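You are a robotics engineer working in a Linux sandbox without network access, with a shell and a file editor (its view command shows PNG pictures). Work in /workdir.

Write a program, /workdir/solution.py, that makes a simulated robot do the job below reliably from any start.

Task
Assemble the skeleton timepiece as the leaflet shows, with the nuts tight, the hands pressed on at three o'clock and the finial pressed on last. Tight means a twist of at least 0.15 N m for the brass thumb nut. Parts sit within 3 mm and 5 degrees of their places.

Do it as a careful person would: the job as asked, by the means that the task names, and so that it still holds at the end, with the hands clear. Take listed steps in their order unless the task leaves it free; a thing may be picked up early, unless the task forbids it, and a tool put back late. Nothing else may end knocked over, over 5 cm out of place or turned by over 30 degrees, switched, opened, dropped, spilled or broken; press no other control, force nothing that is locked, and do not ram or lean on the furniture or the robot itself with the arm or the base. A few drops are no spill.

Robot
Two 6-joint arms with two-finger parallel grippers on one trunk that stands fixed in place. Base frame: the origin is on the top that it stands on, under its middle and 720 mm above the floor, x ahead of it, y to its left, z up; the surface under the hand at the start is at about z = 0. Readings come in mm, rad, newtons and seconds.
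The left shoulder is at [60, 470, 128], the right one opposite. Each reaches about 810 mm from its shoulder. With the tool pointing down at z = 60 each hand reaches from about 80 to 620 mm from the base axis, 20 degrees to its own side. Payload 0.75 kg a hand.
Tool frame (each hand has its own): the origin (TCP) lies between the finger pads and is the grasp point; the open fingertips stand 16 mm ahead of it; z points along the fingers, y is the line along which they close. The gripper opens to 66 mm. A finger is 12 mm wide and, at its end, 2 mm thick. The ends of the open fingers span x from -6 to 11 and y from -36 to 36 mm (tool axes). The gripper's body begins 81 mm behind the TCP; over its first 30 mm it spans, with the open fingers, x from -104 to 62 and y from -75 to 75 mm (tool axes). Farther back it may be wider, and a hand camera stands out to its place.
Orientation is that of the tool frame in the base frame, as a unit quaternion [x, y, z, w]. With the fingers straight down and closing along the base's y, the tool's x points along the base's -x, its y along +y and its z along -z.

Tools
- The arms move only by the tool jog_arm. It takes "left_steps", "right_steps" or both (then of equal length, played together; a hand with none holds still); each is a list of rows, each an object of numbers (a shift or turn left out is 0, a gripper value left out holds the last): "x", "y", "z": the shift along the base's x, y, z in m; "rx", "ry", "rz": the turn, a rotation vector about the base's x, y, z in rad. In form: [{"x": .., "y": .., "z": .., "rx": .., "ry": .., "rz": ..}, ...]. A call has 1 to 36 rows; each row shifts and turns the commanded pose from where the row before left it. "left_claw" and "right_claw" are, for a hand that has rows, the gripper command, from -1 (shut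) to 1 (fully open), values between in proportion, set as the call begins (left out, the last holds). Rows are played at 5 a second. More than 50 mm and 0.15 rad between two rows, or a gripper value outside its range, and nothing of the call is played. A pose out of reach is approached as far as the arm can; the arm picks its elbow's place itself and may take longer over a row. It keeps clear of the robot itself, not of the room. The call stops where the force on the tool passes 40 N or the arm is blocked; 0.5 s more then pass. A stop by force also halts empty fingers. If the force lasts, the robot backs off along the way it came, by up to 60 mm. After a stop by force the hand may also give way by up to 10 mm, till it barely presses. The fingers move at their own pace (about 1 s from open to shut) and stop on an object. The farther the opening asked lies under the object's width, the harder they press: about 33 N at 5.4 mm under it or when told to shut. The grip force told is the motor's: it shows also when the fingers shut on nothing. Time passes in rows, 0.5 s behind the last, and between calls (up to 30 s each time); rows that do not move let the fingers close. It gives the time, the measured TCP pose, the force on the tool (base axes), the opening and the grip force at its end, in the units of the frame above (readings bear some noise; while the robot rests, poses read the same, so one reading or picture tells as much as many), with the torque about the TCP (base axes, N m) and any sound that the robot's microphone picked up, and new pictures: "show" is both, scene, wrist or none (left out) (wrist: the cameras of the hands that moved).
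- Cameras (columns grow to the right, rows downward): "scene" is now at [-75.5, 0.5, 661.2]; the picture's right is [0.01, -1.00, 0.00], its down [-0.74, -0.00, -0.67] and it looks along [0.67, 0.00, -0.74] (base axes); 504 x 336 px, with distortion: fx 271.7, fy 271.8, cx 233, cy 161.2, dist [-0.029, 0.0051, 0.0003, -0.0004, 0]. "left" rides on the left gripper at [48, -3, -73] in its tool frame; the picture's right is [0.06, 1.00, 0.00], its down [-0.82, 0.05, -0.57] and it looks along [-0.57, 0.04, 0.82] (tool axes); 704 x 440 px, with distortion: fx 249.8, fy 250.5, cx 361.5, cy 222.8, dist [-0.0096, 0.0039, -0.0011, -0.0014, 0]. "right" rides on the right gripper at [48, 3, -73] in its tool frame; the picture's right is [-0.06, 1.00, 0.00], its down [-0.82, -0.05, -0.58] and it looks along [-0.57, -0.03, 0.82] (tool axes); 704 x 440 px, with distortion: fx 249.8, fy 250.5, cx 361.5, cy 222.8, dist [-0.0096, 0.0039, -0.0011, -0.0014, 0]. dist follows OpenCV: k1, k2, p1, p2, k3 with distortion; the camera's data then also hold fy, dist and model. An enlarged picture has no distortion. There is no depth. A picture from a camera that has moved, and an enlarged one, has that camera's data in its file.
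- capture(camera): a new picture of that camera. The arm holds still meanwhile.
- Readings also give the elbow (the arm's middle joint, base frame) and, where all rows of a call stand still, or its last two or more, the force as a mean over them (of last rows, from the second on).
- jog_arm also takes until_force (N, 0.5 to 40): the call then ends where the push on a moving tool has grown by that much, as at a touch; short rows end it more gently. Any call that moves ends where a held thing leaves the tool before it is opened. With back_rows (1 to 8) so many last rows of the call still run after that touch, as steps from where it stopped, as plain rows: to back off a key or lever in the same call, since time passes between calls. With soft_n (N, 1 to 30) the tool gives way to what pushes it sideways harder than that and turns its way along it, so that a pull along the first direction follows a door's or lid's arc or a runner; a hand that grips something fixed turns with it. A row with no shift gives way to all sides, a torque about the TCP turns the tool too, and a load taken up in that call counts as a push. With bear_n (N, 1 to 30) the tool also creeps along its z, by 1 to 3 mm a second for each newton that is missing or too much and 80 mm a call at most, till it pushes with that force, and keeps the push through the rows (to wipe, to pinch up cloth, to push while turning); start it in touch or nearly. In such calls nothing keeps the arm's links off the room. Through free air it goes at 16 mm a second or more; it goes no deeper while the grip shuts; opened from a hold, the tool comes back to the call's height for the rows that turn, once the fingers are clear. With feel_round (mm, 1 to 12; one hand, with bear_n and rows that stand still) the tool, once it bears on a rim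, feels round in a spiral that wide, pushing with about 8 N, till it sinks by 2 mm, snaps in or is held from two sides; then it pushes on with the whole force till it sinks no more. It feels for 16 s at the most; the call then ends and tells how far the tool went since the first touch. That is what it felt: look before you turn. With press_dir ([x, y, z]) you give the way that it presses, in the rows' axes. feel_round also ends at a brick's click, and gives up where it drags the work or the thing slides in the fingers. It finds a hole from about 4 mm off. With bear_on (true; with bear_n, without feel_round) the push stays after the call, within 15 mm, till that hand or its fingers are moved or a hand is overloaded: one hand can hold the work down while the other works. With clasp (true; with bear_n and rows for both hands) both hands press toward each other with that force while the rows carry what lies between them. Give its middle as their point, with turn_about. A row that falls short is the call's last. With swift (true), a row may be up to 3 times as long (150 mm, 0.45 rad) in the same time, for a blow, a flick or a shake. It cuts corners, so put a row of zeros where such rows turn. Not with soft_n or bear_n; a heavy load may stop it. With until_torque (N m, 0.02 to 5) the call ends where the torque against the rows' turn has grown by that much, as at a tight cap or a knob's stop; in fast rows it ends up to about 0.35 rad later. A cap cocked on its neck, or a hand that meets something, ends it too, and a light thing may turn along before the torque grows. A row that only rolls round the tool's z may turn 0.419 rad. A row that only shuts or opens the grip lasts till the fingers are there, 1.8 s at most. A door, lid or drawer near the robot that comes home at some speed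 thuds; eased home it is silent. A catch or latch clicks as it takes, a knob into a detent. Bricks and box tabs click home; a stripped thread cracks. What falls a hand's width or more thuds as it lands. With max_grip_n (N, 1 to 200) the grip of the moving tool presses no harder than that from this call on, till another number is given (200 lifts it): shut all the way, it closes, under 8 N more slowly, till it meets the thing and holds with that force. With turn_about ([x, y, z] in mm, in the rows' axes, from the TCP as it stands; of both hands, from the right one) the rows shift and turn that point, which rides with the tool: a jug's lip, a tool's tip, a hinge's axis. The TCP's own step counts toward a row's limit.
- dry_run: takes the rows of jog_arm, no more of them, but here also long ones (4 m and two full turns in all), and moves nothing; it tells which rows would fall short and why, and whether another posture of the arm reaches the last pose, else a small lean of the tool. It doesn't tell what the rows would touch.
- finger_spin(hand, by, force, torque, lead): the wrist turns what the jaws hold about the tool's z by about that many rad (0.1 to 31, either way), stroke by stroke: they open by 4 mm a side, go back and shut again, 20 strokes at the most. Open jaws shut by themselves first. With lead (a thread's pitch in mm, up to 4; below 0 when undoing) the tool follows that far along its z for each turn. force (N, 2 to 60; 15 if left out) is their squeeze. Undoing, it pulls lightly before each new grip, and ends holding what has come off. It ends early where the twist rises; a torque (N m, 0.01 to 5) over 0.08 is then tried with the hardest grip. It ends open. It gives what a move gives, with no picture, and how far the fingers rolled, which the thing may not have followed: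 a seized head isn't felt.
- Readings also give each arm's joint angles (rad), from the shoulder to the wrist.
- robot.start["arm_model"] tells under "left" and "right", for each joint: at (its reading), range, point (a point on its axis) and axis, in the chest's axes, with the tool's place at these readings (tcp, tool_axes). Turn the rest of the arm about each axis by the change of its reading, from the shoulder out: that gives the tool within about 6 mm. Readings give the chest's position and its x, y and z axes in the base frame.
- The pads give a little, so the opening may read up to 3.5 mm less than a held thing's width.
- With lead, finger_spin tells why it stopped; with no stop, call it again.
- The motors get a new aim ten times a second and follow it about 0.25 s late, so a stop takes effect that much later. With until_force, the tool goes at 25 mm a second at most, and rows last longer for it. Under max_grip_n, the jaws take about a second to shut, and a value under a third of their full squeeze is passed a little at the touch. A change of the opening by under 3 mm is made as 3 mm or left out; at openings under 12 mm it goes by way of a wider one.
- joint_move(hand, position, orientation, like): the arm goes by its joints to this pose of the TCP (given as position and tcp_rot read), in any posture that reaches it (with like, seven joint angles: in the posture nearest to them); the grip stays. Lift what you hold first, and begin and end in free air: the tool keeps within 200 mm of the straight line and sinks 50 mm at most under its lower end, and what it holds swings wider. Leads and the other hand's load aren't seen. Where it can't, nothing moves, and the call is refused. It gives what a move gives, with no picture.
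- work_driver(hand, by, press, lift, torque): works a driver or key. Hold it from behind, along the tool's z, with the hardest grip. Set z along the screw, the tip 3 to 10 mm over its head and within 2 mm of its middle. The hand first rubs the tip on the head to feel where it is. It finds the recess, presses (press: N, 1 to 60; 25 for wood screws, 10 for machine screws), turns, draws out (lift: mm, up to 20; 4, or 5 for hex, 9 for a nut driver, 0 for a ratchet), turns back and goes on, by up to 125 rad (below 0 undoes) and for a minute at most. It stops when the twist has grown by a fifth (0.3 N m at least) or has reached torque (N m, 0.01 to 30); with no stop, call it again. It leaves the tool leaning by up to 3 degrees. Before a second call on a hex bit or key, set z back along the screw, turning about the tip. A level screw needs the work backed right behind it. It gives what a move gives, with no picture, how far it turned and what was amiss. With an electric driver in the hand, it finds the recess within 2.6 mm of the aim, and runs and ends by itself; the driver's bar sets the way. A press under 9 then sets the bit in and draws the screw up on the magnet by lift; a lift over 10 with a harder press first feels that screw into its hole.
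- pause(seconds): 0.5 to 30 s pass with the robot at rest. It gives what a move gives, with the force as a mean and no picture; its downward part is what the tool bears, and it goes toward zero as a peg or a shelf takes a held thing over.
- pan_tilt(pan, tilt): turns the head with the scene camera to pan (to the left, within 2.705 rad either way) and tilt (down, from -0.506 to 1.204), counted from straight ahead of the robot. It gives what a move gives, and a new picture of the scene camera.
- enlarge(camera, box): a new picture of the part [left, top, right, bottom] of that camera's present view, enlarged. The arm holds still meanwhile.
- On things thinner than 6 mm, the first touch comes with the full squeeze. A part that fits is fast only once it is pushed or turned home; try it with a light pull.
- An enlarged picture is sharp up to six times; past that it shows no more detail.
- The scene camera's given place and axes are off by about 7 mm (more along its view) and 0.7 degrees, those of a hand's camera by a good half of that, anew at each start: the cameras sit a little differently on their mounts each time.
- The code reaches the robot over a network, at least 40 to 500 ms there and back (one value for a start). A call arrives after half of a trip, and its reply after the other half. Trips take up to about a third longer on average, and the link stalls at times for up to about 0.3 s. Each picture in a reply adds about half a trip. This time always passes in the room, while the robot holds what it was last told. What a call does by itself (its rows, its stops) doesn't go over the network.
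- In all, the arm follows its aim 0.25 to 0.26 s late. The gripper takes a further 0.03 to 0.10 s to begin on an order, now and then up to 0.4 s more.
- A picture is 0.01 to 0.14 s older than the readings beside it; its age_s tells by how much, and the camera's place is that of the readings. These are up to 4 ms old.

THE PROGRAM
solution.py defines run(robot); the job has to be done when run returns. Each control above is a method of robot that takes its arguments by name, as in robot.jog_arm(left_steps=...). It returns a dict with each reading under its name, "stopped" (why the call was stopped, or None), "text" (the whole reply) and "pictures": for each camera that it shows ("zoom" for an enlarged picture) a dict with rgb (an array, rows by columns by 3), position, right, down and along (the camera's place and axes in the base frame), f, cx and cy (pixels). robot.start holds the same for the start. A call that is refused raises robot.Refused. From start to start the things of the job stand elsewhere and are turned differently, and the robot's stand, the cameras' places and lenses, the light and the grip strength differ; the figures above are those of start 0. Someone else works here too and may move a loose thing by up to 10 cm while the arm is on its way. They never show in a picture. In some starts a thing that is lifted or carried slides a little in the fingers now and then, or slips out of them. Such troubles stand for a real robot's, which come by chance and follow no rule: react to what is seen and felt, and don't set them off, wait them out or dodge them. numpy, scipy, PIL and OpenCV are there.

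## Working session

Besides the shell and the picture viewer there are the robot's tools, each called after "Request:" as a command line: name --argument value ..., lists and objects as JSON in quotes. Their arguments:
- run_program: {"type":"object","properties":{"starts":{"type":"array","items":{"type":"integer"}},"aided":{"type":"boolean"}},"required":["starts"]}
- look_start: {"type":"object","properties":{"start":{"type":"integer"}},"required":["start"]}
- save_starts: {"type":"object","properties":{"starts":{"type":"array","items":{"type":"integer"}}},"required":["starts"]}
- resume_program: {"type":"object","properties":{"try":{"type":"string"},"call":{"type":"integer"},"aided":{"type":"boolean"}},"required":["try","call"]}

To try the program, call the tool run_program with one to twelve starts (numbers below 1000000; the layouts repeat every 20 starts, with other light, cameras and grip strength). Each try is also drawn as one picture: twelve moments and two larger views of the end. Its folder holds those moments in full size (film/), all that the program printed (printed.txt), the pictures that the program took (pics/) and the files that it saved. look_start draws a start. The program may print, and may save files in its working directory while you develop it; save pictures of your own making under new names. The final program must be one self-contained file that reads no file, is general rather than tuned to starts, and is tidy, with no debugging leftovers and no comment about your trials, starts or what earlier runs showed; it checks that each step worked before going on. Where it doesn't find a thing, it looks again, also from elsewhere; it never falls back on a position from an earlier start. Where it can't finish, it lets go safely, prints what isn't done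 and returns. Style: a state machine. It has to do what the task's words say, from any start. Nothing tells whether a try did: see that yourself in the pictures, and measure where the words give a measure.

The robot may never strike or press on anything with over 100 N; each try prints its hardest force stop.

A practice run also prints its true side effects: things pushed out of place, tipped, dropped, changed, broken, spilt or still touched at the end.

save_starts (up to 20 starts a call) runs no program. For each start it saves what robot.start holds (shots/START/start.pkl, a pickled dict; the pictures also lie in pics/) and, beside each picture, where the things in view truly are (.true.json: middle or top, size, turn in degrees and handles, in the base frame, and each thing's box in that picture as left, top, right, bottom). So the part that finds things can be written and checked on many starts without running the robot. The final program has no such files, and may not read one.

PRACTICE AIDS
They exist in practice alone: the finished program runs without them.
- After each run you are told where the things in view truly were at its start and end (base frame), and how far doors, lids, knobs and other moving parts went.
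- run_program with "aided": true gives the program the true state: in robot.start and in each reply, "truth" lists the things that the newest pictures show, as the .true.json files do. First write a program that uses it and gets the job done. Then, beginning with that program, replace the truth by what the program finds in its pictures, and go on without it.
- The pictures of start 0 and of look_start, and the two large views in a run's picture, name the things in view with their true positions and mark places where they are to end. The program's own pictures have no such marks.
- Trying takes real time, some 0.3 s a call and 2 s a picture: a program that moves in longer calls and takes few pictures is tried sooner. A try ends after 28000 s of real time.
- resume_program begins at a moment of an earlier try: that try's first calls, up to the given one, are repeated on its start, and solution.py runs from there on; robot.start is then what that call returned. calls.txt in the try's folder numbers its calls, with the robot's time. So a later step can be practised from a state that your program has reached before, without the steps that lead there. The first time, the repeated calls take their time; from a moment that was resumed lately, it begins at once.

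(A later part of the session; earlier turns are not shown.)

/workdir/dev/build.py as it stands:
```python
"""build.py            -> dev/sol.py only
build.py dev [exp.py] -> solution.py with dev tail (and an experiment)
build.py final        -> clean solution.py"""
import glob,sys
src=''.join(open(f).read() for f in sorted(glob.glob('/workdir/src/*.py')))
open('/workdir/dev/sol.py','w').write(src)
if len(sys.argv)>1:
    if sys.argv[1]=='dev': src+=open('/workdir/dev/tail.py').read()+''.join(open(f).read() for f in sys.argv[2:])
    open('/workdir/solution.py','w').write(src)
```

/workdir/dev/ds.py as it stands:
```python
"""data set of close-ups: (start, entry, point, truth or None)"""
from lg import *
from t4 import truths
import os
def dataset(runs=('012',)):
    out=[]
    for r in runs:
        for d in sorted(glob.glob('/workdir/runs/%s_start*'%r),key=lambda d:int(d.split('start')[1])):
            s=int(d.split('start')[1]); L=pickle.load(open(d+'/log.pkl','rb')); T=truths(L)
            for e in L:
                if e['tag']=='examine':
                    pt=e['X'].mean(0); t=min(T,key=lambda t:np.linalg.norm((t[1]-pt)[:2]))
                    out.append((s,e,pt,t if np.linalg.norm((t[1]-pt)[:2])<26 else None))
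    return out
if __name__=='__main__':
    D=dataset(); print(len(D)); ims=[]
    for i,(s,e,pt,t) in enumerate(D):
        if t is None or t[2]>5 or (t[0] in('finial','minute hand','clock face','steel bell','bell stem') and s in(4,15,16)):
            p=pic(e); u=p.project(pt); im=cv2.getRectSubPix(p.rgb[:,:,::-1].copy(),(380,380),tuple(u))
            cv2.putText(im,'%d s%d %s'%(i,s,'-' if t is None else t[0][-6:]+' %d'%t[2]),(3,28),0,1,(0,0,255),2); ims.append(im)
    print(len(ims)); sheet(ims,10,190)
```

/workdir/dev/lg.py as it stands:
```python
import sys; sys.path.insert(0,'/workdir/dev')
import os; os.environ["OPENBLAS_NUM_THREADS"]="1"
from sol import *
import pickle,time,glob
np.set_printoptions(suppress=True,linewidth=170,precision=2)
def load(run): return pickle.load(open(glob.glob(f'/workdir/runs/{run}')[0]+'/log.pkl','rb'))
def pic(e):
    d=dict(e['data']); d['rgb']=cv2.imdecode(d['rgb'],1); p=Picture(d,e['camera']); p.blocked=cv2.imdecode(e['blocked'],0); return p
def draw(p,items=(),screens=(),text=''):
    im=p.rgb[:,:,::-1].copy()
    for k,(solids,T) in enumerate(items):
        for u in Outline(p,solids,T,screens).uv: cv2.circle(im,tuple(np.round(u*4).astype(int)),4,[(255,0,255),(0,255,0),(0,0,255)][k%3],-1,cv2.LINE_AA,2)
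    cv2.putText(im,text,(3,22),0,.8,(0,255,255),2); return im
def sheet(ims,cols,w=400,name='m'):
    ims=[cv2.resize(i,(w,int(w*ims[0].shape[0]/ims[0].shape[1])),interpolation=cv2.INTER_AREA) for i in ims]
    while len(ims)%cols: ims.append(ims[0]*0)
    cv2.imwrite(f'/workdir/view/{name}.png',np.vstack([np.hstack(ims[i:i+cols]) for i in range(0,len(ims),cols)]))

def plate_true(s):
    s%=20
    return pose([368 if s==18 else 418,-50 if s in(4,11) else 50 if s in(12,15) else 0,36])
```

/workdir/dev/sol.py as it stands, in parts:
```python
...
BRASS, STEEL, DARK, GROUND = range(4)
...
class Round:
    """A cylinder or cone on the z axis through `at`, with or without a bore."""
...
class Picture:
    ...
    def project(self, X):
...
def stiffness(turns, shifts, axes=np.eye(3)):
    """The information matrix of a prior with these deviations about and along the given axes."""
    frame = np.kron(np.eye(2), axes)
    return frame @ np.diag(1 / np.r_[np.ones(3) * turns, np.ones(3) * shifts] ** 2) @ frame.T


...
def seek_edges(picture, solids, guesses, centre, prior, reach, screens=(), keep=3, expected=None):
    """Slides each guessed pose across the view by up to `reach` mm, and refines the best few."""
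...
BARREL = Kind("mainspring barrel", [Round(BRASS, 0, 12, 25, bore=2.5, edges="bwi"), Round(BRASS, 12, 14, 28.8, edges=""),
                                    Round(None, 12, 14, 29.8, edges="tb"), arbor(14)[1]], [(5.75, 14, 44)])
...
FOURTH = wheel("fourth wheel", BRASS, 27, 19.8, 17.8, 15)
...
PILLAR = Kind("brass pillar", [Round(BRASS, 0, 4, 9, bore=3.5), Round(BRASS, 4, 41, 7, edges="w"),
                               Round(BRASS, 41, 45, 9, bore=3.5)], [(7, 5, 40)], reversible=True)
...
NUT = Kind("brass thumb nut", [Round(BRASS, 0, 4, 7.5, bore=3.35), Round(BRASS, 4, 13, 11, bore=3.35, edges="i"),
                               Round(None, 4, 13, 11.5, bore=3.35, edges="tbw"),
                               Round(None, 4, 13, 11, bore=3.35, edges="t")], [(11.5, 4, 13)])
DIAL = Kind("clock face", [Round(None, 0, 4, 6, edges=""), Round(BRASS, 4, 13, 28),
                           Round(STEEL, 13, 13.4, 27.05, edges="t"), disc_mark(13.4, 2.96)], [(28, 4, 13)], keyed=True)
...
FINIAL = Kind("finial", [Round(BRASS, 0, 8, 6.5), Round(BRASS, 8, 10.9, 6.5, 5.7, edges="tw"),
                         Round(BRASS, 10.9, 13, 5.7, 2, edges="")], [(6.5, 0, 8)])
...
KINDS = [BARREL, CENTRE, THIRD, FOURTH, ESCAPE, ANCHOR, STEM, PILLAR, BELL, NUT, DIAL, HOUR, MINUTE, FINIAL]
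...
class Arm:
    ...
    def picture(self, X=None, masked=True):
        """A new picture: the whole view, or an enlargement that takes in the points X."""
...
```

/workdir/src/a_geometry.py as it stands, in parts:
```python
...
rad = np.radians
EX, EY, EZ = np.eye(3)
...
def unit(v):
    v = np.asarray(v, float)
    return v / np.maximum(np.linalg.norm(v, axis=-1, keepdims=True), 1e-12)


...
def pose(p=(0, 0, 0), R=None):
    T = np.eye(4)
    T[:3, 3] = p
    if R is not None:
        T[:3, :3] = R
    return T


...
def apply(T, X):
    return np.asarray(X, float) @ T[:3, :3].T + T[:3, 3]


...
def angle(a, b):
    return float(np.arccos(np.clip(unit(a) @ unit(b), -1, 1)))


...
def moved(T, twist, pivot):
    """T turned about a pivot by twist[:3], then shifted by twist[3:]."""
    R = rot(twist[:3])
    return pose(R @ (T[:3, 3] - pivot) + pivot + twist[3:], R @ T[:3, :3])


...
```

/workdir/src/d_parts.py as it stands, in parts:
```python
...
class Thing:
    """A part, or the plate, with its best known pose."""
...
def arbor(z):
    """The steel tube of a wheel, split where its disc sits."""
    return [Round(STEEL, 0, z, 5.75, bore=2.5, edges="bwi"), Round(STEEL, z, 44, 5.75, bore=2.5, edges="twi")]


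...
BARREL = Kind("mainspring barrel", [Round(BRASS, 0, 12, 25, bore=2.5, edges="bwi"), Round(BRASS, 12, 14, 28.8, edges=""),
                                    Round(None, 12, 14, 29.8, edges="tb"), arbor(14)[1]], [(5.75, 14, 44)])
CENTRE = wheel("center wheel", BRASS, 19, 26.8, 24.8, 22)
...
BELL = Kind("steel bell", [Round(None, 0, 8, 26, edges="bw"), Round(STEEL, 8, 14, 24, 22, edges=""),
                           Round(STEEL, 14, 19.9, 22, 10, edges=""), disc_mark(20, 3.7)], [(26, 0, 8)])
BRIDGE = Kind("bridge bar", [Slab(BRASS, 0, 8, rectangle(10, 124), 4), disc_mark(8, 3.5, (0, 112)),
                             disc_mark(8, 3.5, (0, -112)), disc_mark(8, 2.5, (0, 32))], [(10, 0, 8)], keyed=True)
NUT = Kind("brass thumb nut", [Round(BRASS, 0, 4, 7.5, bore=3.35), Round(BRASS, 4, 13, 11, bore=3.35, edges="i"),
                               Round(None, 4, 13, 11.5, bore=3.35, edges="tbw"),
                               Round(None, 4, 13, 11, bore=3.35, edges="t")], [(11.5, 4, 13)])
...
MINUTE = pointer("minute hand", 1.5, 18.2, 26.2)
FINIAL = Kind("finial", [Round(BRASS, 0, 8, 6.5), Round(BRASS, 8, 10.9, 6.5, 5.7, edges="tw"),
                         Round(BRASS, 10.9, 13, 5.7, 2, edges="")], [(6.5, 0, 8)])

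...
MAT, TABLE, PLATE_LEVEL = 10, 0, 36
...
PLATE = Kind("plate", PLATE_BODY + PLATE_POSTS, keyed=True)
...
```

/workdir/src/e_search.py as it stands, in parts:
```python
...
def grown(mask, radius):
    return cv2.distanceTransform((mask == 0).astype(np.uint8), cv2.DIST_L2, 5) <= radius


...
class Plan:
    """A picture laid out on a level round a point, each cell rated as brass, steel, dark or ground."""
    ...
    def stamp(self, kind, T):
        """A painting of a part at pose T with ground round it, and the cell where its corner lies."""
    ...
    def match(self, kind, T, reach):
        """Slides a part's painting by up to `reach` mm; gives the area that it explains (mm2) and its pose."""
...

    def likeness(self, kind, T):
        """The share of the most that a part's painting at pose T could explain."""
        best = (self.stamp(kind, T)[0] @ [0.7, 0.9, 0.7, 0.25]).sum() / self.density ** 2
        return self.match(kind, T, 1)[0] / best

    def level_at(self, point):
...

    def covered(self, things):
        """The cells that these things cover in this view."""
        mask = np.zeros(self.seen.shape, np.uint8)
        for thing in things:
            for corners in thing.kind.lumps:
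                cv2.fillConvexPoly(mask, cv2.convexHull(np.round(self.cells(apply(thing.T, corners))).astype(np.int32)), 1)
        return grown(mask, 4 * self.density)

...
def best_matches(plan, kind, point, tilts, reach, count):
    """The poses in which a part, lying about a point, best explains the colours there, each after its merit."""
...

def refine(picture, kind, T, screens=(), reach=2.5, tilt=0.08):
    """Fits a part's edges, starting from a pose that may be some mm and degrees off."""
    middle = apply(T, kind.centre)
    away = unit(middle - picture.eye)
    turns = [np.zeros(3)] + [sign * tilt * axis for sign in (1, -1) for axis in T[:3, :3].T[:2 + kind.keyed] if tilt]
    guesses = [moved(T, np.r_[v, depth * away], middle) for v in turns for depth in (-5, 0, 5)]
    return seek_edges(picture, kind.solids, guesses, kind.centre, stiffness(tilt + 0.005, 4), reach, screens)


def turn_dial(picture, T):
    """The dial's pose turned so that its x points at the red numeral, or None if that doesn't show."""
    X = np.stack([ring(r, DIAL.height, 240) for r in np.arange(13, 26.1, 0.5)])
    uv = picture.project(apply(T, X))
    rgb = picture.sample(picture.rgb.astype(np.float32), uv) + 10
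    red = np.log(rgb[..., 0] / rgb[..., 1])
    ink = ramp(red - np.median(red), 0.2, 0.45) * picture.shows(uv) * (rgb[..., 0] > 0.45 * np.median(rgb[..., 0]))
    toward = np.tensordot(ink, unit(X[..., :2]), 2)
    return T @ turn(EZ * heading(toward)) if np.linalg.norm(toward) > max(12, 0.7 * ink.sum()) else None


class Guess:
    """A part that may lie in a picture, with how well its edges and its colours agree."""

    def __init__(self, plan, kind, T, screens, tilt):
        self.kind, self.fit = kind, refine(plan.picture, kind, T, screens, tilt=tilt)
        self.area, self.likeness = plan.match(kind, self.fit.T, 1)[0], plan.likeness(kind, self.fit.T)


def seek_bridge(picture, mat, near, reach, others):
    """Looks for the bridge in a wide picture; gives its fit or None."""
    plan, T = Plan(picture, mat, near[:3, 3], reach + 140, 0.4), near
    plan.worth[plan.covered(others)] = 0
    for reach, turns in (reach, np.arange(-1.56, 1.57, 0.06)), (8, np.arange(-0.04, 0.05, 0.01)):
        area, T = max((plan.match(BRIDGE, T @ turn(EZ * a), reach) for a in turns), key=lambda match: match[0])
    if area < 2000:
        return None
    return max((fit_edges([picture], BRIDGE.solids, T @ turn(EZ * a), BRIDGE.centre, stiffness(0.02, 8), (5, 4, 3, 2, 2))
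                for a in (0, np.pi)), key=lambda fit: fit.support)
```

```bash
cd /workdir; python - <<'E'
s=open('src/e_search.py').read()
a=s.index('def refine'); b=s.index('def turn_dial')
s=s[:a]+'''def refine(picture, kind, T, screens=(), reach=2.5, tilt=0.08, depth=5):
    """Fits a part's edges, starting from a pose that may be some mm and degrees off."""
    middle, (x, y, z) = apply(T, kind.centre), T[:3, :3].T
    away = unit(middle - picture.eye)
    axes = [tilt * x, tilt * y] * (tilt > 0.03) + [0.09 * z] * (kind.keyed and kind is not DIAL)
    turns = [np.zeros(3)] + axes + [-v for v in axes]
    guesses = [moved(T, np.r_[v, d * away], middle) for v in turns for d in (-depth, 0, depth)]
    prior = stiffness([tilt + 0.005, tilt + 0.005, 0.1], 4, T[:3, :3])
    return seek_edges(picture, kind.solids, guesses, kind.centre, prior, reach, screens)


'''+s[b:]
open('src/e_search.py','w').write(s)
E
python dev/build.py; cd dev; cat > t9.py <<'E'
from ds import *
from multiprocessing import Pool
cv2.setNumThreads(1)
D=dataset(); B={k.name:k for k in KINDS}
def one(i):
    s,e,pt,t=D[i]; p=pic(e); pl=Plan(p,e['mat'],pt,75,1.25); out=[]
    M=sorted(((*best_matches(pl,k,pt,[0],26,1)[0],k) for k in KINDS),key=lambda m:-m[0])
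    for a,T,k in M[:5]:
        if a>max(.4*M[0][0],25): g=Guess(pl,k,T,(),0); out.append((k.name,'u',g.fit.support,g.likeness,g.area,g.fit.T))
    for k in KINDS:
        if (t and k.name==t[0]) or (t is None and i%3==0 and k in(NUT,PILLAR,BARREL,FINIAL,DIAL,FOURTH)):
            for a,T in best_matches(pl,k,pt,rad(np.arange(20,181,20)),26,3):
                if a>25: g=Guess(pl,k,T,(),0.08); out.append((k.name,'t',g.fit.support,g.likeness,g.area,g.fit.T))
    return out
if __name__=='__main__':
    t0=time.time()
    with Pool(2) as P: R=P.map(one,range(len(D)),4)
    pickle.dump(R,open('t9.pkl','wb')); print(time.time()-t0)
E
python t9.py; cat > t10.py <<'E'
from ds import *
D=dataset(); R=pickle.load(open('t9.pkl','rb'))
tl=lambda T:np.degrees(angle(T[:3,2],EZ))
f=lambda g:'%s %s%.0f %.2f/%.2f/%d'%(g[0][-7:],g[1],tl(g[5]),g[2],g[3],g[4])
for i,((s,e,pt,t),G) in enumerate(zip(D,R)):
    G=sorted(G,key=lambda g:-g[2]**2*g[4])
    if t is None:
        G=sorted(G,key=lambda g:-g[2]*g[3])
        if G and G[0][2]*G[0][3]>.2: print(i,'none',f(G[0]))
        continue
    ok=lambda g:g[0]==t[0] and (abs(tl(g[5])-t[2])<8 or (g[0] in('brass pillar','bell stem') and abs(180-tl(g[5])-t[2])<8))
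    good=[g for g in G if ok(g)]; bad=[g for g in G if not ok(g)]
    if t[2]>3 or not good or (bad and bad[0][2]**2*bad[0][4]>.75*good[0][2]**2*good[0][4]) or good[0][2]<.62: print(i,t[0][-7:],t[2],'|',f(good[0]) if good else None,'|',' ; '.join(f(b) for b in bad[:2]))
E
python t10.py
```

```text
101.58788967132568
6 d wheel 0 | d wheel t0 0.90/0.59/630 | d wheel t180 0.83/0.58/619 ; d wheel t146 0.50/0.50/550
7  barrel 19 |  barrel t19 0.91/0.84/1676 |  barrel u0 0.43/0.68/1459 ;  barrel t119 0.29/0.76/1533
11 umb nut 0 | umb nut u0 0.99/0.76/296 | umb nut t35 0.87/0.74/305 ; umb nut t12 0.87/0.71/300
12 ll stem 0 | ll stem u0 0.85/0.49/229 | ll stem t16 0.82/0.83/266 ; ll stem t40 0.28/0.27/156
13 el bell 0 | el bell t0 1.02/0.94/1660 | el bell t148 1.04/0.91/1648 ; el bell t175 0.92/0.88/1624
18 umb nut 0 | umb nut t7 1.01/0.69/277 | umb nut t10 0.89/0.65/273 ; umb nut t34 0.88/0.67/267
21 none ck face t124 0.29/0.69/794
25 d wheel 0 | d wheel t0 0.85/0.58/616 | d wheel t180 0.85/0.57/610 ; d wheel t148 0.47/0.50/549
26 none  barrel u0 0.29/0.69/1443
27  pillar 90 |  pillar t91 0.69/0.79/484 |  pillar t54 0.29/0.59/418 ; umb nut u0 0.26/0.27/99
30 ur hand 0 | ur hand u0 0.83/0.72/153 | ur hand t16 0.78/0.82/156 ; ur hand t166 0.73/0.82/157
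31 ll stem 0 | ll stem u0 0.79/0.46/230 | ll stem t18 0.84/0.68/212 ; el bell u0 0.27/0.18/327
32 el bell 0 | el bell u0 1.06/0.92/1632 | el bell t151 1.20/0.89/1618 ; el bell t169 0.93/0.89/1517
33 finial 0 | None | finial t172 0.73/0.55/89 ; el bell u0 0.26/0.20/367
34 ck face 21 | ck face t21 0.88/0.88/2028 | ck face u0 0.43/0.83/1970 ; el bell u0 0.18/0.75/1232
36 umb nut 0 | umb nut u0 0.99/0.76/295 | umb nut t34 0.90/0.72/295 ; umb nut t35 0.69/0.73/302
39 none  pillar t79 0.38/0.58/399
46 d wheel 0 | d wheel t0 0.91/0.58/625 | d wheel t180 0.84/0.59/627 ; d wheel t154 0.50/0.52/532
50 ck face 15 | ck face t15 0.95/0.86/2193 | ck face u0 0.53/0.83/2109 ; el bell u0 0.38/0.79/1470
51 umb nut 0 | umb nut u0 0.98/0.78/299 | umb nut t16 0.97/0.78/287 ; umb nut t174 0.43/0.77/295
53 umb nut 0 | umb nut u0 1.00/0.76/297 | umb nut t10 0.88/0.76/294 ; umb nut t40 0.81/0.70/286
54 ll stem 0 | ll stem u0 0.82/0.39/174 | ll stem t12 0.90/0.85/260 ; ll stem t21 0.60/0.66/233
57 finial 0 | finial u0 0.62/0.66/101 | finial t174 0.68/0.61/97 ; finial t82 0.39/0.58/92
58 el bell 17 | el bell t19 0.88/0.82/1459 | el bell t156 1.33/0.86/1457 ; el bell t158 1.24/0.84/1457
61  pillar 90 |  pillar t90 0.89/0.68/438 |  pillar t69 0.59/0.64/423 ;  pillar t52 0.39/0.63/422
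66 d wheel 0 | d wheel u0 0.90/0.61/653 | d wheel t180 0.89/0.61/653 ; d wheel t148 0.49/0.53/571
71 ck face 8 | ck face t9 0.93/0.65/1612 | ck face t20 0.80/0.64/1601 ; el bell u0 0.09/0.52/880
74 ll stem 0 | None | ll stem t13 0.86/0.84/264 ; el bell u0 0.12/0.43/799
75 finial 0 | finial u0 0.54/0.64/100 | finial t163 0.69/0.69/95 ; finial t87 0.28/0.55/93
76 ll stem 0 | ll stem u0 0.85/0.40/211 | ll stem t23 0.73/0.74/234 ; ll stem t41 0.28/0.36/192
77 umb nut 180 | None | umb nut u0 0.73/0.79/280 ; umb nut t35 0.57/0.70/275
78 el bell 0 | el bell u0 0.91/0.87/1524 | el bell t179 1.42/0.86/1447 ; el bell t152 0.99/0.87/1529
85 d wheel 0 | d wheel t0 0.82/0.55/592 | d wheel t180 0.80/0.55/591 ; d wheel t147 0.47/0.47/517
86  barrel 0 |  barrel u0 0.52/0.86/1796 |  barrel t18 0.45/0.77/1606 ;  barrel t153 0.30/0.68/1691
87 none r wheel u0 0.77/0.49/573
88  pillar 90 |  pillar t84 0.62/0.56/350 |  pillar t44 0.30/0.41/266 ; umb nut u0 0.23/0.23/85
89  pillar 90 |  pillar t88 0.70/0.58/362 |  pillar t42 0.30/0.40/243 ; umb nut u0 0.29/0.23/86
92 none ck face u0 0.57/0.84/2018
93 umb nut 0 | umb nut u0 0.95/0.75/277 | umb nut t18 0.89/0.75/271 ; umb nut t175 0.43/0.75/272
94 ll stem 0 | ll stem u0 0.77/0.55/237 | ll stem t17 0.82/0.84/253 ; ll stem t50 0.28/0.08/63
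95 el bell 0 | el bell u0 0.92/0.93/1590 | el bell t140 0.96/0.84/1532 ; el bell t168 0.81/0.92/1540
98 finial 0 | finial u0 0.62/0.39/60 | finial t12 0.60/0.39/56 ; finial t85 0.33/0.31/53
99 umb nut 90 | umb nut t90 1.07/0.46/114 | e wheel u0 0.41/0.19/118 ;  anchor u0 0.29/0.17/93
107 d wheel 0 | d wheel u0 0.86/0.57/562 | d wheel t180 0.86/0.57/562 ; d wheel t31 0.49/0.54/547
111 none  pillar t84 0.40/0.55/402
114 ll stem 0 | ll stem u0 0.90/0.40/188 | ll stem t19 0.87/0.83/256 ; ur hand u0 0.19/0.63/142
115 ur hand 0 | ur hand u0 0.88/0.72/155 | ur hand t163 0.76/0.84/164 ; ur hand t16 0.73/0.85/161
117 el bell 0 | el bell u0 1.01/0.93/1657 | el bell t175 0.97/0.87/1596 ; el bell t149 0.95/0.85/1615
118 ck face 21 | ck face t22 0.88/0.88/2031 | ck face u0 0.43/0.82/1979 ; ck face t10 0.40/0.84/1983
119 finial 0 | finial u0 0.65/0.56/89 | finial t178 0.70/0.57/89 ; finial t98 0.42/0.49/79
120 umb nut 59 | umb nut t60 1.13/0.77/261 | umb nut u0 0.51/0.72/257 ; umb nut t118 0.41/0.76/267
123 e wheel 74 | e wheel t74 0.87/0.70/494 | e wheel t132 0.46/0.67/522 ; e wheel t20 0.36/0.54/389
126 d wheel 0 | d wheel t0 0.89/0.61/646 | d wheel t180 0.89/0.61/644 ; d wheel t154 0.51/0.52/548
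128  barrel 18 |  barrel t18 1.10/0.84/1741 |  barrel u0 0.27/0.70/1389 ;  barrel t158 0.24/0.77/1667
131 e wheel 74 | e wheel t77 0.64/0.69/502 | e wheel t118 0.40/0.69/529 ; el bell u0 0.29/0.20/349
138 el bell 0 | el bell u0 0.97/0.95/1655 | el bell t144 1.17/0.91/1631 ; el bell t173 0.94/0.93/1580
140 none finial u0 0.59/0.64/102
141 none  pillar t84 0.43/0.67/509
143 none ck face u0 0.89/0.74/1874
146 none e wheel u0 0.69/0.76/512
148 d wheel 0 | d wheel t0 0.84/0.57/606 | d wheel t180 0.87/0.57/606 ; d wheel t146 0.50/0.49/539
149  anchor 0 | None |  anchor t174 0.57/0.60/303 ;  anchor t88 0.25/0.57/474
150  barrel 0 |  barrel u0 0.60/0.80/1570 |  barrel t17 0.32/0.77/1603 ;  barrel t180 0.29/0.83/1823
151 r wheel 40 | r wheel t41 0.86/0.60/671 | r wheel t139 0.52/0.53/592 ; r wheel t138 0.39/0.49/543
152  pillar 90 |  pillar t90 0.67/0.68/414 |  pillar t38 0.33/0.43/257 ; umb nut u0 0.35/0.27/98
155 umb nut 0 | umb nut u0 1.00/0.77/292 | umb nut t10 0.90/0.74/300 ; umb nut t39 0.82/0.71/287
156 none ck face u0 0.94/0.88/2188
157 ll stem 0 | ll stem u0 0.83/0.39/176 | ll stem t16 0.87/0.83/266 ; ur hand u0 0.37/0.61/124
158 ur hand 0 | ur hand u0 0.81/0.69/148 | ur hand t164 0.78/0.80/155 ; te hand u0 0.54/0.61/167
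159 el bell 0 | el bell u0 0.98/0.93/1641 | el bell t145 0.96/0.90/1619 ; el bell t174 0.93/0.89/1521
162 none finial t172 0.75/0.68/105
163 umb nut 0 | umb nut u0 0.99/0.70/271 | umb nut t10 0.88/0.69/282 ; umb nut t35 0.87/0.67/271
164 none te hand u0 0.52/0.48/116
```

```bash
cd /workdir/dev; cat > t11.py <<'E'
from ds import *
D=dataset(); R=pickle.load(open('t9.pkl','rb')); B={k.name:k for k in KINDS}; ims=[]
for i,mode in((54,'u'),(54,'t'),(149,'u'),(86,'u'),(150,'u'),(33,'u'),(98,'u'),(88,'t')):
    s,e,pt,t=D[i]; p=pic(e); G=[g for g in R[i] if g[0]==t[0] and g[1]==mode]
    if not G:
        pl=Plan(p,e['mat'],pt,75,1.25); k=B[t[0]]; T=best_matches(pl,k,pt,[0],26,1)[0][1]; G=[(t[0],'x',0,0,0,T)]
    g=max(G,key=lambda g:g[2]); im=draw(p,[(B[g[0]].solids,g[5])]); h=int(B[g[0]].radius*4.5+25)
    im=cv2.resize(cv2.getRectSubPix(im,(2*h,2*h),tuple(p.project(apply(g[5],B[g[0]].centre)))),(440,440)); cv2.putText(im,'%d %s %.2f'%(i,g[1],g[2]),(3,22),0,.8,(0,0,255),2); ims.append(im)
    print(i,apply(g[5],B[g[0]].centre),t[1],e['mat'])
sheet(ims,4,440)
E
python t11.py
```

```text
54 [ 440.32 -192.33   34.07] [ 439. -193.   35.] [120.  148.  164.5]
54 [ 446.4  -192.15   31.85] [ 439. -193.   35.] [120.  148.  164.5]
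149 [493.45 209.3   31.41] [495. 210.  32.] [116. 143. 157.]
86 [522.48 434.19  26.27] [514. 438.  32.] [143. 181. 216.]
150 [532.68 333.16  18.02] [529. 327.  32.] [116. 143. 157.]
33 [ 508.5  -413.01   14.76] [ 510. -412.   17.] [132. 168. 189.]
98 [ 481.16 -283.79   15.69] [ 488. -280.   17.] [153. 190. 222.]
88 [299.09 466.06   8.31] [293. 466.   8.] [143. 181. 216.]
```

View /workdir/view/m.png

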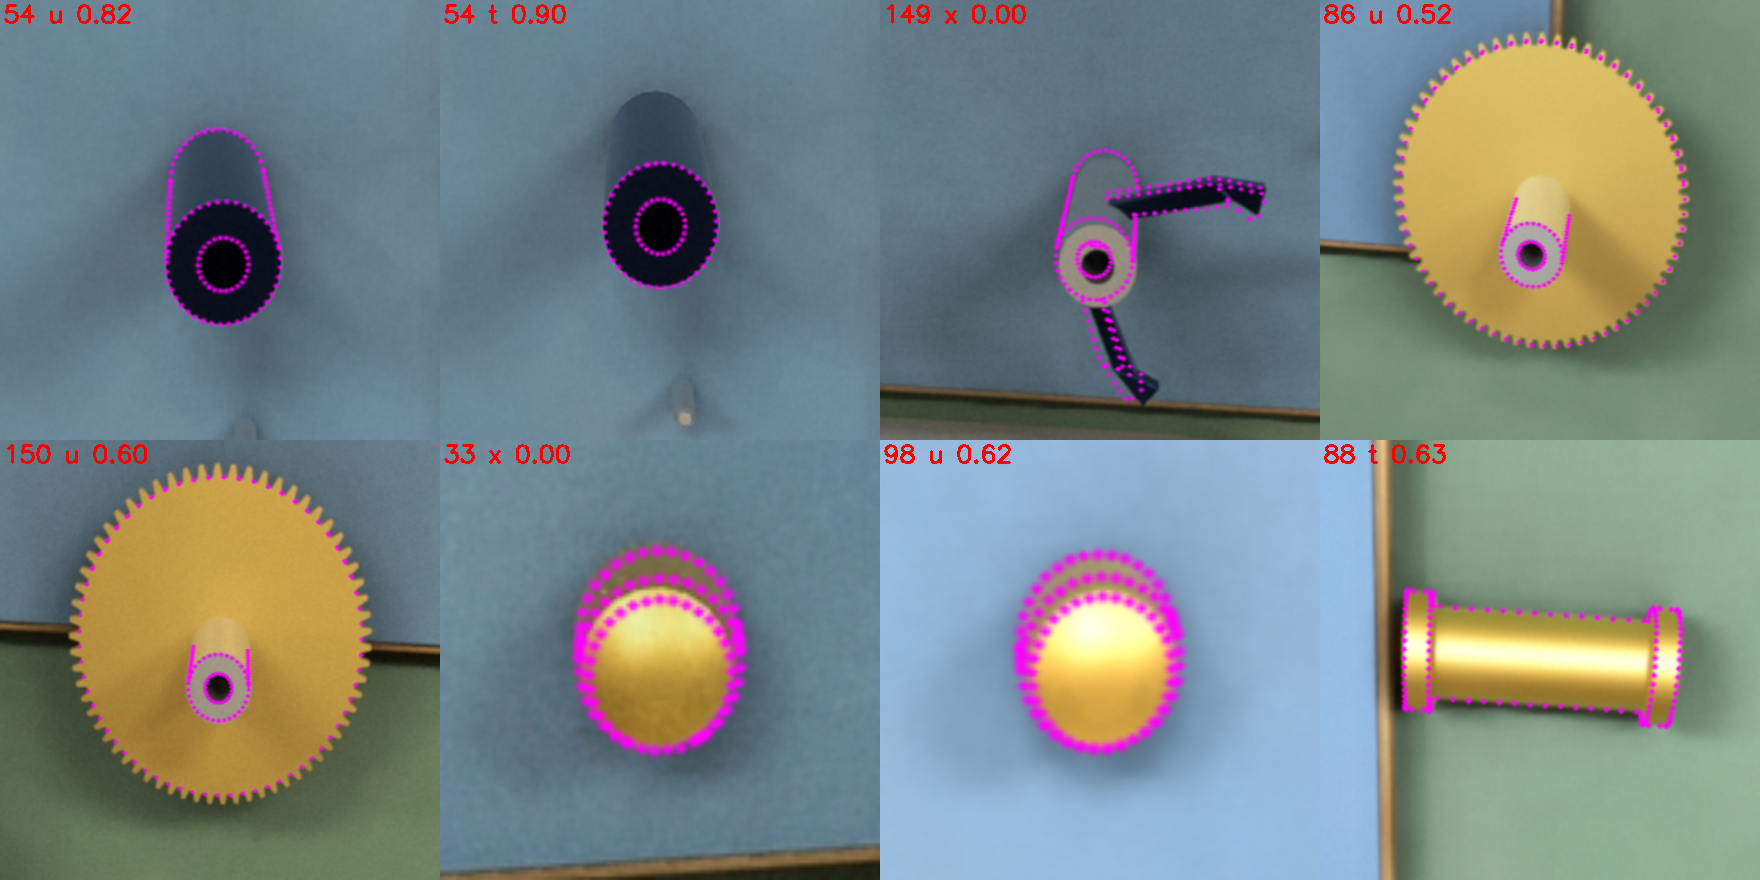

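```bash
cd /workdir; python - <<'E'
s=open('src/d_parts.py').read()
s=s.replace('''Round(None, 12, 14, 29.8, edges="tb"), arbor(14)[1]], [(5.75, 14, 44)])''','''Round(None, 12, 14, 29.8, edges="tb"), Round(None, 12, 14.01, 27.8, edges="t"),
                                    arbor(14)[1]], [(5.75, 14, 44)])''')
s=s.replace('''[Round(BRASS, 0, 8, 6.5), Round(BRASS, 8, 10.9, 6.5, 5.7, edges="tw"),
                         Round(BRASS, 10.9, 13, 5.7, 2, edges="")]''','''[Round(BRASS, 0, 8, 6.5, bore=2.5, edges="bwi"), Round(None, 7.9, 8, 6.5, edges="t"),
                         Round(BRASS, 8, 10.9, 6.5, 5.7, edges="tw"), Round(BRASS, 10.9, 13, 5.7, 2, edges="")]''')
open('src/d_parts.py','w').write(s)
s=open('src/e_search.py').read()
s=s.replace('''    def likeness(self, kind, T):
        """The share of the most that a part's painting at pose T could explain."""
        best = (self.stamp(kind, T)[0] @ [0.7, 0.9, 0.7, 0.25]).sum() / self.density ** 2
        return self.match(kind, T, 1)[0] / best
''','''    def most(self, kind, T):
        """The area that a part's painting at pose T could explain at best."""
        return (self.stamp(kind, T)[0] @ [0.7, 0.9, 0.7, 0.25]).sum() / self.density ** 2
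''')
a=s.index('class Guess'); b=s.index('def seek_bridge')
s=s[:a]+'''class Guess:
    """A part that may lie in a picture, with how well its edges and its colours agree."""

    def __init__(self, plan, kind, T, screens, tilt):
        fit = refine(plan.picture, kind, T, screens, tilt=tilt)
        self.kind, self.T = kind, fit.T
        area = plan.match(kind, fit.T, 1)[0]
        lowest = apply(fit.T, kind.corners)[:, 2].min()
        plausible = area > 0.33 * plan.most(kind, fit.T) and TABLE - 9 < lowest < MAT + 12
        self.trust = min(fit.support, 1) * plausible * (1 if tilt == 0 and fit.T[2, 2] > 0 else 0.88)
        self.merit = self.trust ** 2 * area


class Sighting:
    """A close picture of a point where a part may lie."""

    def __init__(self, picture, mat, point):
        self.picture, self.mat, self.point = picture, mat, point

    def identify(self, kinds, others, tipped):
        """The best guess at which of these kinds of part it is, standing flat or (if `tipped`) lying anyhow."""
        plan = Plan(self.picture, self.mat, self.point, 75, 1.25)
        others = [thing for thing in others if np.linalg.norm(thing.middle - self.point) < 70 + thing.kind.radius]
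        plan.worth[plan.covered(others, 0)] *= 0.2
        screens = [(thing.kind.solids, thing.T) for thing in others]
        matches = []
        for kind in kinds:
            reach = min(30, 10 + kind.radius)
            ways = [([0], 1, 0)] + [([np.pi], 1, 0)] * (kind is NUT or tipped and kind is not BELL and not kind.reversible)
            if tipped or kind is BELL:
                ways.append((rad([0, 20]), 1, 0.08) if kind is BELL else (rad(np.arange(20, 161, 20)), 3, 0.08))
            for tilts, count, leeway in ways:
                for area, T in best_matches(plan, kind, self.point, tilts, reach, count):
                    likeness = area / plan.most(kind, T)
                    if likeness > 0.28:
                        matches.append((likeness * np.sqrt(area), kind, T, leeway))
        matches.sort(key=lambda match: -match[0])
        guesses = [Guess(plan, kind, T, screens, leeway) for _, kind, T, leeway in matches[:12 if tipped else 7]]
        best = max(guesses, key=lambda guess: guess.merit, default=None)
        return best and max((guess for guess in guesses if guess.kind is best.kind), key=lambda guess: guess.trust)


'''+s[b:]
s=s.replace('def covered(self, things):','def covered(self, things, margin=4):').replace('return grown(mask, 4 * self.density)','return grown(mask, margin * self.density)')
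open('src/e_search.py','w').write(s)
E
python dev/build.py; cd dev; cat > t9.py <<'E'
from ds import *
from multiprocessing import Pool
cv2.setNumThreads(1)
D=dataset(sys.argv[1:] or ('012',)); B={k.name:k for k in KINDS}
tl=lambda T:np.degrees(angle(T[:3,2],EZ))
def one(i):
    s,e,pt,t=D[i]; S=Sighting(pic(e),e['mat'],pt); P=plate_true(s); others=[Thing(PLATE,P),Thing(BRIDGE,pose([-137,0,-16])@P)]
    g=S.identify(KINDS,others,False); mode='u'
    if not g or g.trust<.75:
        first=g and '%s %.2f'%(g.kind.name,g.trust)
        g=S.identify([B[t[0]]] if t else [NUT,PILLAR,MINUTE],others,True); mode='t (%s)'%first
    ok=g and t and g.kind.name==t[0] and (abs(tl(g.T)-t[2])<5 or (g.kind.reversible and abs(180-tl(g.T)-t[2])<5))
    if not(ok and mode=='u') and (t or (g and g.trust>.4)): return '%d s%d %s %s -> %s %s'%(i,s,'ok ' if ok else 'BAD',t and (t[0],t[2]),g and '%s %.0f %.2f'%(g.kind.name,tl(g.T),g.trust),mode)
if __name__=='__main__':
    t0=time.time()
    with Pool(2) as P: print('\n'.join(r for r in P.map(one,range(len(D)),4) if r))
    print(time.time()-t0)
E
python t9.py
```

```text
7 s0 ok  ('mainspring barrel', 19) -> mainspring barrel 18 0.88 t (mainspring barrel 0.46)
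19 s4 ok  ('escape wheel', 0) -> escape wheel 0 0.73 t (escape wheel 0.73)
27 s4 ok  ('brass pillar', 90) -> brass pillar 91 0.61 t (finial 0.25)
29 s4 BAD None -> brass thumb nut 92 0.42 t (finial 0.43)
31 s4 ok  ('bell stem', 0) -> bell stem 0 0.79 t (steel bell 0.48)
33 s4 ok  ('finial', 0) -> finial 0 0.74 t (finial 0.74)
34 s4 ok  ('clock face', 21) -> clock face 21 0.78 t (clock face 0.43)
40 s9 ok  ('escape wheel', 0) -> escape wheel 0 0.71 t (escape wheel 0.71)
50 s9 ok  ('clock face', 15) -> clock face 15 0.84 t (clock face 0.53)
57 s9 ok  ('finial', 0) -> finial 0 0.69 t (finial 0.69)
60 s10 ok  ('escape wheel', 0) -> escape wheel 0 0.72 t (escape wheel 0.72)
61 s10 ok  ('brass pillar', 90) -> brass pillar 90 0.78 t (brass pillar 0.34)
71 s10 ok  ('clock face', 8) -> clock face 9 0.82 t (clock face 0.60)
75 s10 ok  ('finial', 0) -> finial 0 0.61 t (finial 0.61)
77 s10 BAD ('brass thumb nut', 180) -> brass thumb nut 0 0.73 t (brass thumb nut 0.73)
79 s12 ok  ('escape wheel', 0) -> escape wheel 0 0.67 t (escape wheel 0.67)
80 s12 ok  ('brass pillar', 0) -> brass pillar 0 0.74 t (brass pillar 0.74)
81 s12 BAD None -> brass pillar 0 0.79 u
84 s12 ok  ('pallet anchor', 0) -> pallet anchor 0 0.73 t (pallet anchor 0.73)
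87 s12 BAD None -> center wheel 0 0.77 u
88 s12 ok  ('brass pillar', 90) -> brass pillar 92 0.55 t (finial 0.00)
89 s12 ok  ('brass pillar', 90) -> brass pillar 88 0.61 t (finial 0.00)
91 s12 BAD None -> brass thumb nut 90 0.53 t (finial 0.40)
96 s12 ok  ('finial', 0) -> finial 0 0.69 t (steel bell 0.28)
98 s12 BAD ('finial', 0) -> finial 12 0.68 t (finial 0.67)
99 s12 ok  ('brass thumb nut', 90) -> brass thumb nut 90 0.88 t (None)
118 s15 ok  ('clock face', 21) -> clock face 22 0.78 t (clock face 0.43)
119 s15 ok  ('finial', 0) -> finial 0 0.71 t (finial 0.71)
120 s15 ok  ('brass thumb nut', 59) -> brass thumb nut 60 0.88 t (brass thumb nut 0.51)
123 s16 ok  ('escape wheel', 74) -> escape wheel 74 0.76 t (escape wheel 0.33)
128 s16 ok  ('mainspring barrel', 18) -> mainspring barrel 17 0.72 t (mainspring barrel 0.28)
131 s16 ok  ('escape wheel', 74) -> escape wheel 77 0.56 t (escape wheel 0.28)
133 s16 BAD None -> brass thumb nut 89 0.45 t (finial 0.41)
142 s16 BAD None -> brass pillar 78 0.41 t (brass thumb nut 0.22)
143 s16 BAD None -> clock face 0 0.89 u
144 s17 ok  ('escape wheel', 0) -> escape wheel 0 0.73 t (escape wheel 0.73)
151 s17 ok  ('center wheel', 40) -> center wheel 41 0.75 t (escape wheel 0.00)
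152 s17 ok  ('brass pillar', 90) -> brass pillar 90 0.59 t (finial 0.29)
156 s17 BAD None -> clock face 0 0.94 u
164 s17 BAD None -> minute hand 0 0.52 t (minute hand 0.52)
137.77223253250122
```

```bash
cd /workdir/dev; cat > t11.py <<'E'
from ds import *
D=dataset(); B={k.name:k for k in KINDS}; ims=[]
for i,tilts in((77,[np.pi]),(99,[np.pi/2]),(164,[0]),(98,[0])):
    s,e,pt,t=D[i]; p=pic(e); k=B[t[0]] if t else MINUTE; pl=Plan(p,e['mat'],pt,75,1.25)
    G=[Guess(pl,k,T,(),0.08*(i==99)) for a,T in best_matches(pl,k,pt,tilts,26,3)]; g=max(G,key=lambda g:g.trust); h=int(k.radius*4.5+15)
    for im in(p.rgb[:,:,::-1].copy(),draw(p,[(k.solids,g.T)])):
        im=cv2.resize(cv2.getRectSubPix(im,(2*h,2*h),tuple(p.project(apply(g.T,k.centre)))),(440,440),interpolation=cv2.INTER_CUBIC); cv2.putText(im,'%d %.2f'%(i,g.trust),(3,22),0,.8,(0,0,255),2); ims.append(im)
    print(i,apply(g.T,k.centre),t and t[1])
sheet(ims,4,400)
E
python t11.py
```

```text
77 [ 338.41 -414.99    1.85] [ 334. -418.    7.]
99 [ 306.15 -356.37    7.23] [ 314. -353.   11.]
164 [ 395.03 -396.5     2.23] None
98 [ 481.16 -283.79   15.69] [ 488. -280.   17.]
```

View /workdir/view/m.png

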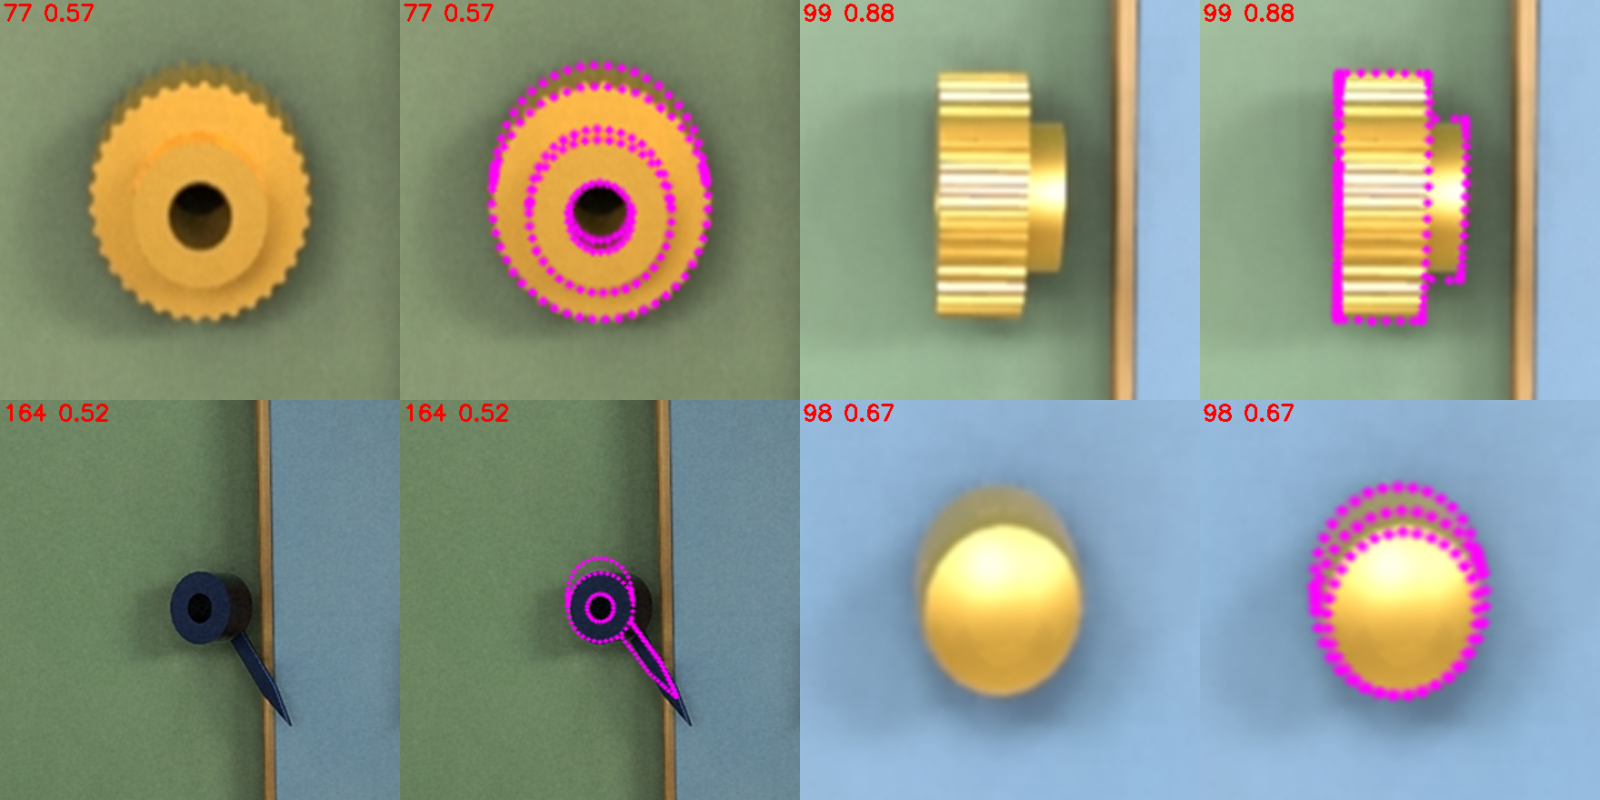

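```bash
cd /workdir; python - <<'E'
s=open('src/d_parts.py').read()
s=s.replace('''[Round(BRASS, 0, 4, 7.5, bore=3.35), Round(BRASS, 4, 13, 11, bore=3.35, edges="i"),
''','''[Round(BRASS, 0, 4, 7, bore=3.35, edges="bwi"), Round(None, 3.9, 4, 7, edges="t"),
                               Round(BRASS, 4, 13, 11, bore=3.35, edges=""), Round(BRASS, 12.9, 13, 11, bore=3.35, edges="i"),
''')
open('src/d_parts.py','w').write(s)
s=open('src/e_search.py').read()
s=s.replace('''        fit = refine(plan.picture, kind, T, screens, tilt=tilt)
''','''        fit = refine(plan.picture, kind, T, screens, tilt=tilt)
        if tilt and 0.4 < fit.support < 0.8:
            fit = max(fit, refine(plan.picture, kind, fit.T, screens, tilt=0.25), key=lambda fit: fit.support)
''').replace("self.trust ** 2 * area","self.trust ** 6 * area")
s=s.replace('''            if tipped or kind is BELL:
                ways.append((rad([0, 20]), 1, 0.08) if kind is BELL else (rad(np.arange(20, 161, 20)), 3, 0.08))
''','''            if kind is BELL:
                ways.append((rad([0, 20]), 1, 0.08))
            elif tipped:
                ways += [([0], 1, 0.25), (rad(np.arange(20, 161, 20)), 3, 0.08)]
''')
open('src/e_search.py','w').write(s)
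E
python dev/build.py; cd dev; sed -i 's/if not g or g.trust<.75:/if not g or g.trust<(.85 if g.kind is NUT else .66):/' t9.py; python t9.py | grep -v ' ok '
```

```text
10 s0 BAD None -> brass thumb nut 89 0.77 t (finial 0.37)
16 s0 BAD None -> finial 0 0.66 u
29 s4 BAD None -> brass thumb nut 89 0.66 t (finial 0.43)
75 s10 BAD ('finial', 0) -> finial 13 0.61 t (finial 0.61)
81 s12 BAD None -> brass pillar 0 0.79 u
87 s12 BAD None -> center wheel 0 0.77 u
91 s12 BAD None -> brass thumb nut 90 0.60 t (finial 0.40)
113 s15 BAD None -> brass thumb nut 71 0.76 t (finial 0.17)
133 s16 BAD None -> brass thumb nut 89 0.61 t (finial 0.41)
140 s16 BAD None -> finial 0 0.66 u
142 s16 BAD None -> brass pillar 78 0.41 t (brass thumb nut 0.22)
143 s16 BAD None -> clock face 0 0.89 u
146 s17 BAD None -> escape wheel 0 0.69 u
156 s17 BAD None -> clock face 0 0.94 u
162 s17 BAD None -> finial 0 0.71 u
164 s17 BAD None -> minute hand 24 0.64 t (minute hand 0.52)
124.22650408744812
```

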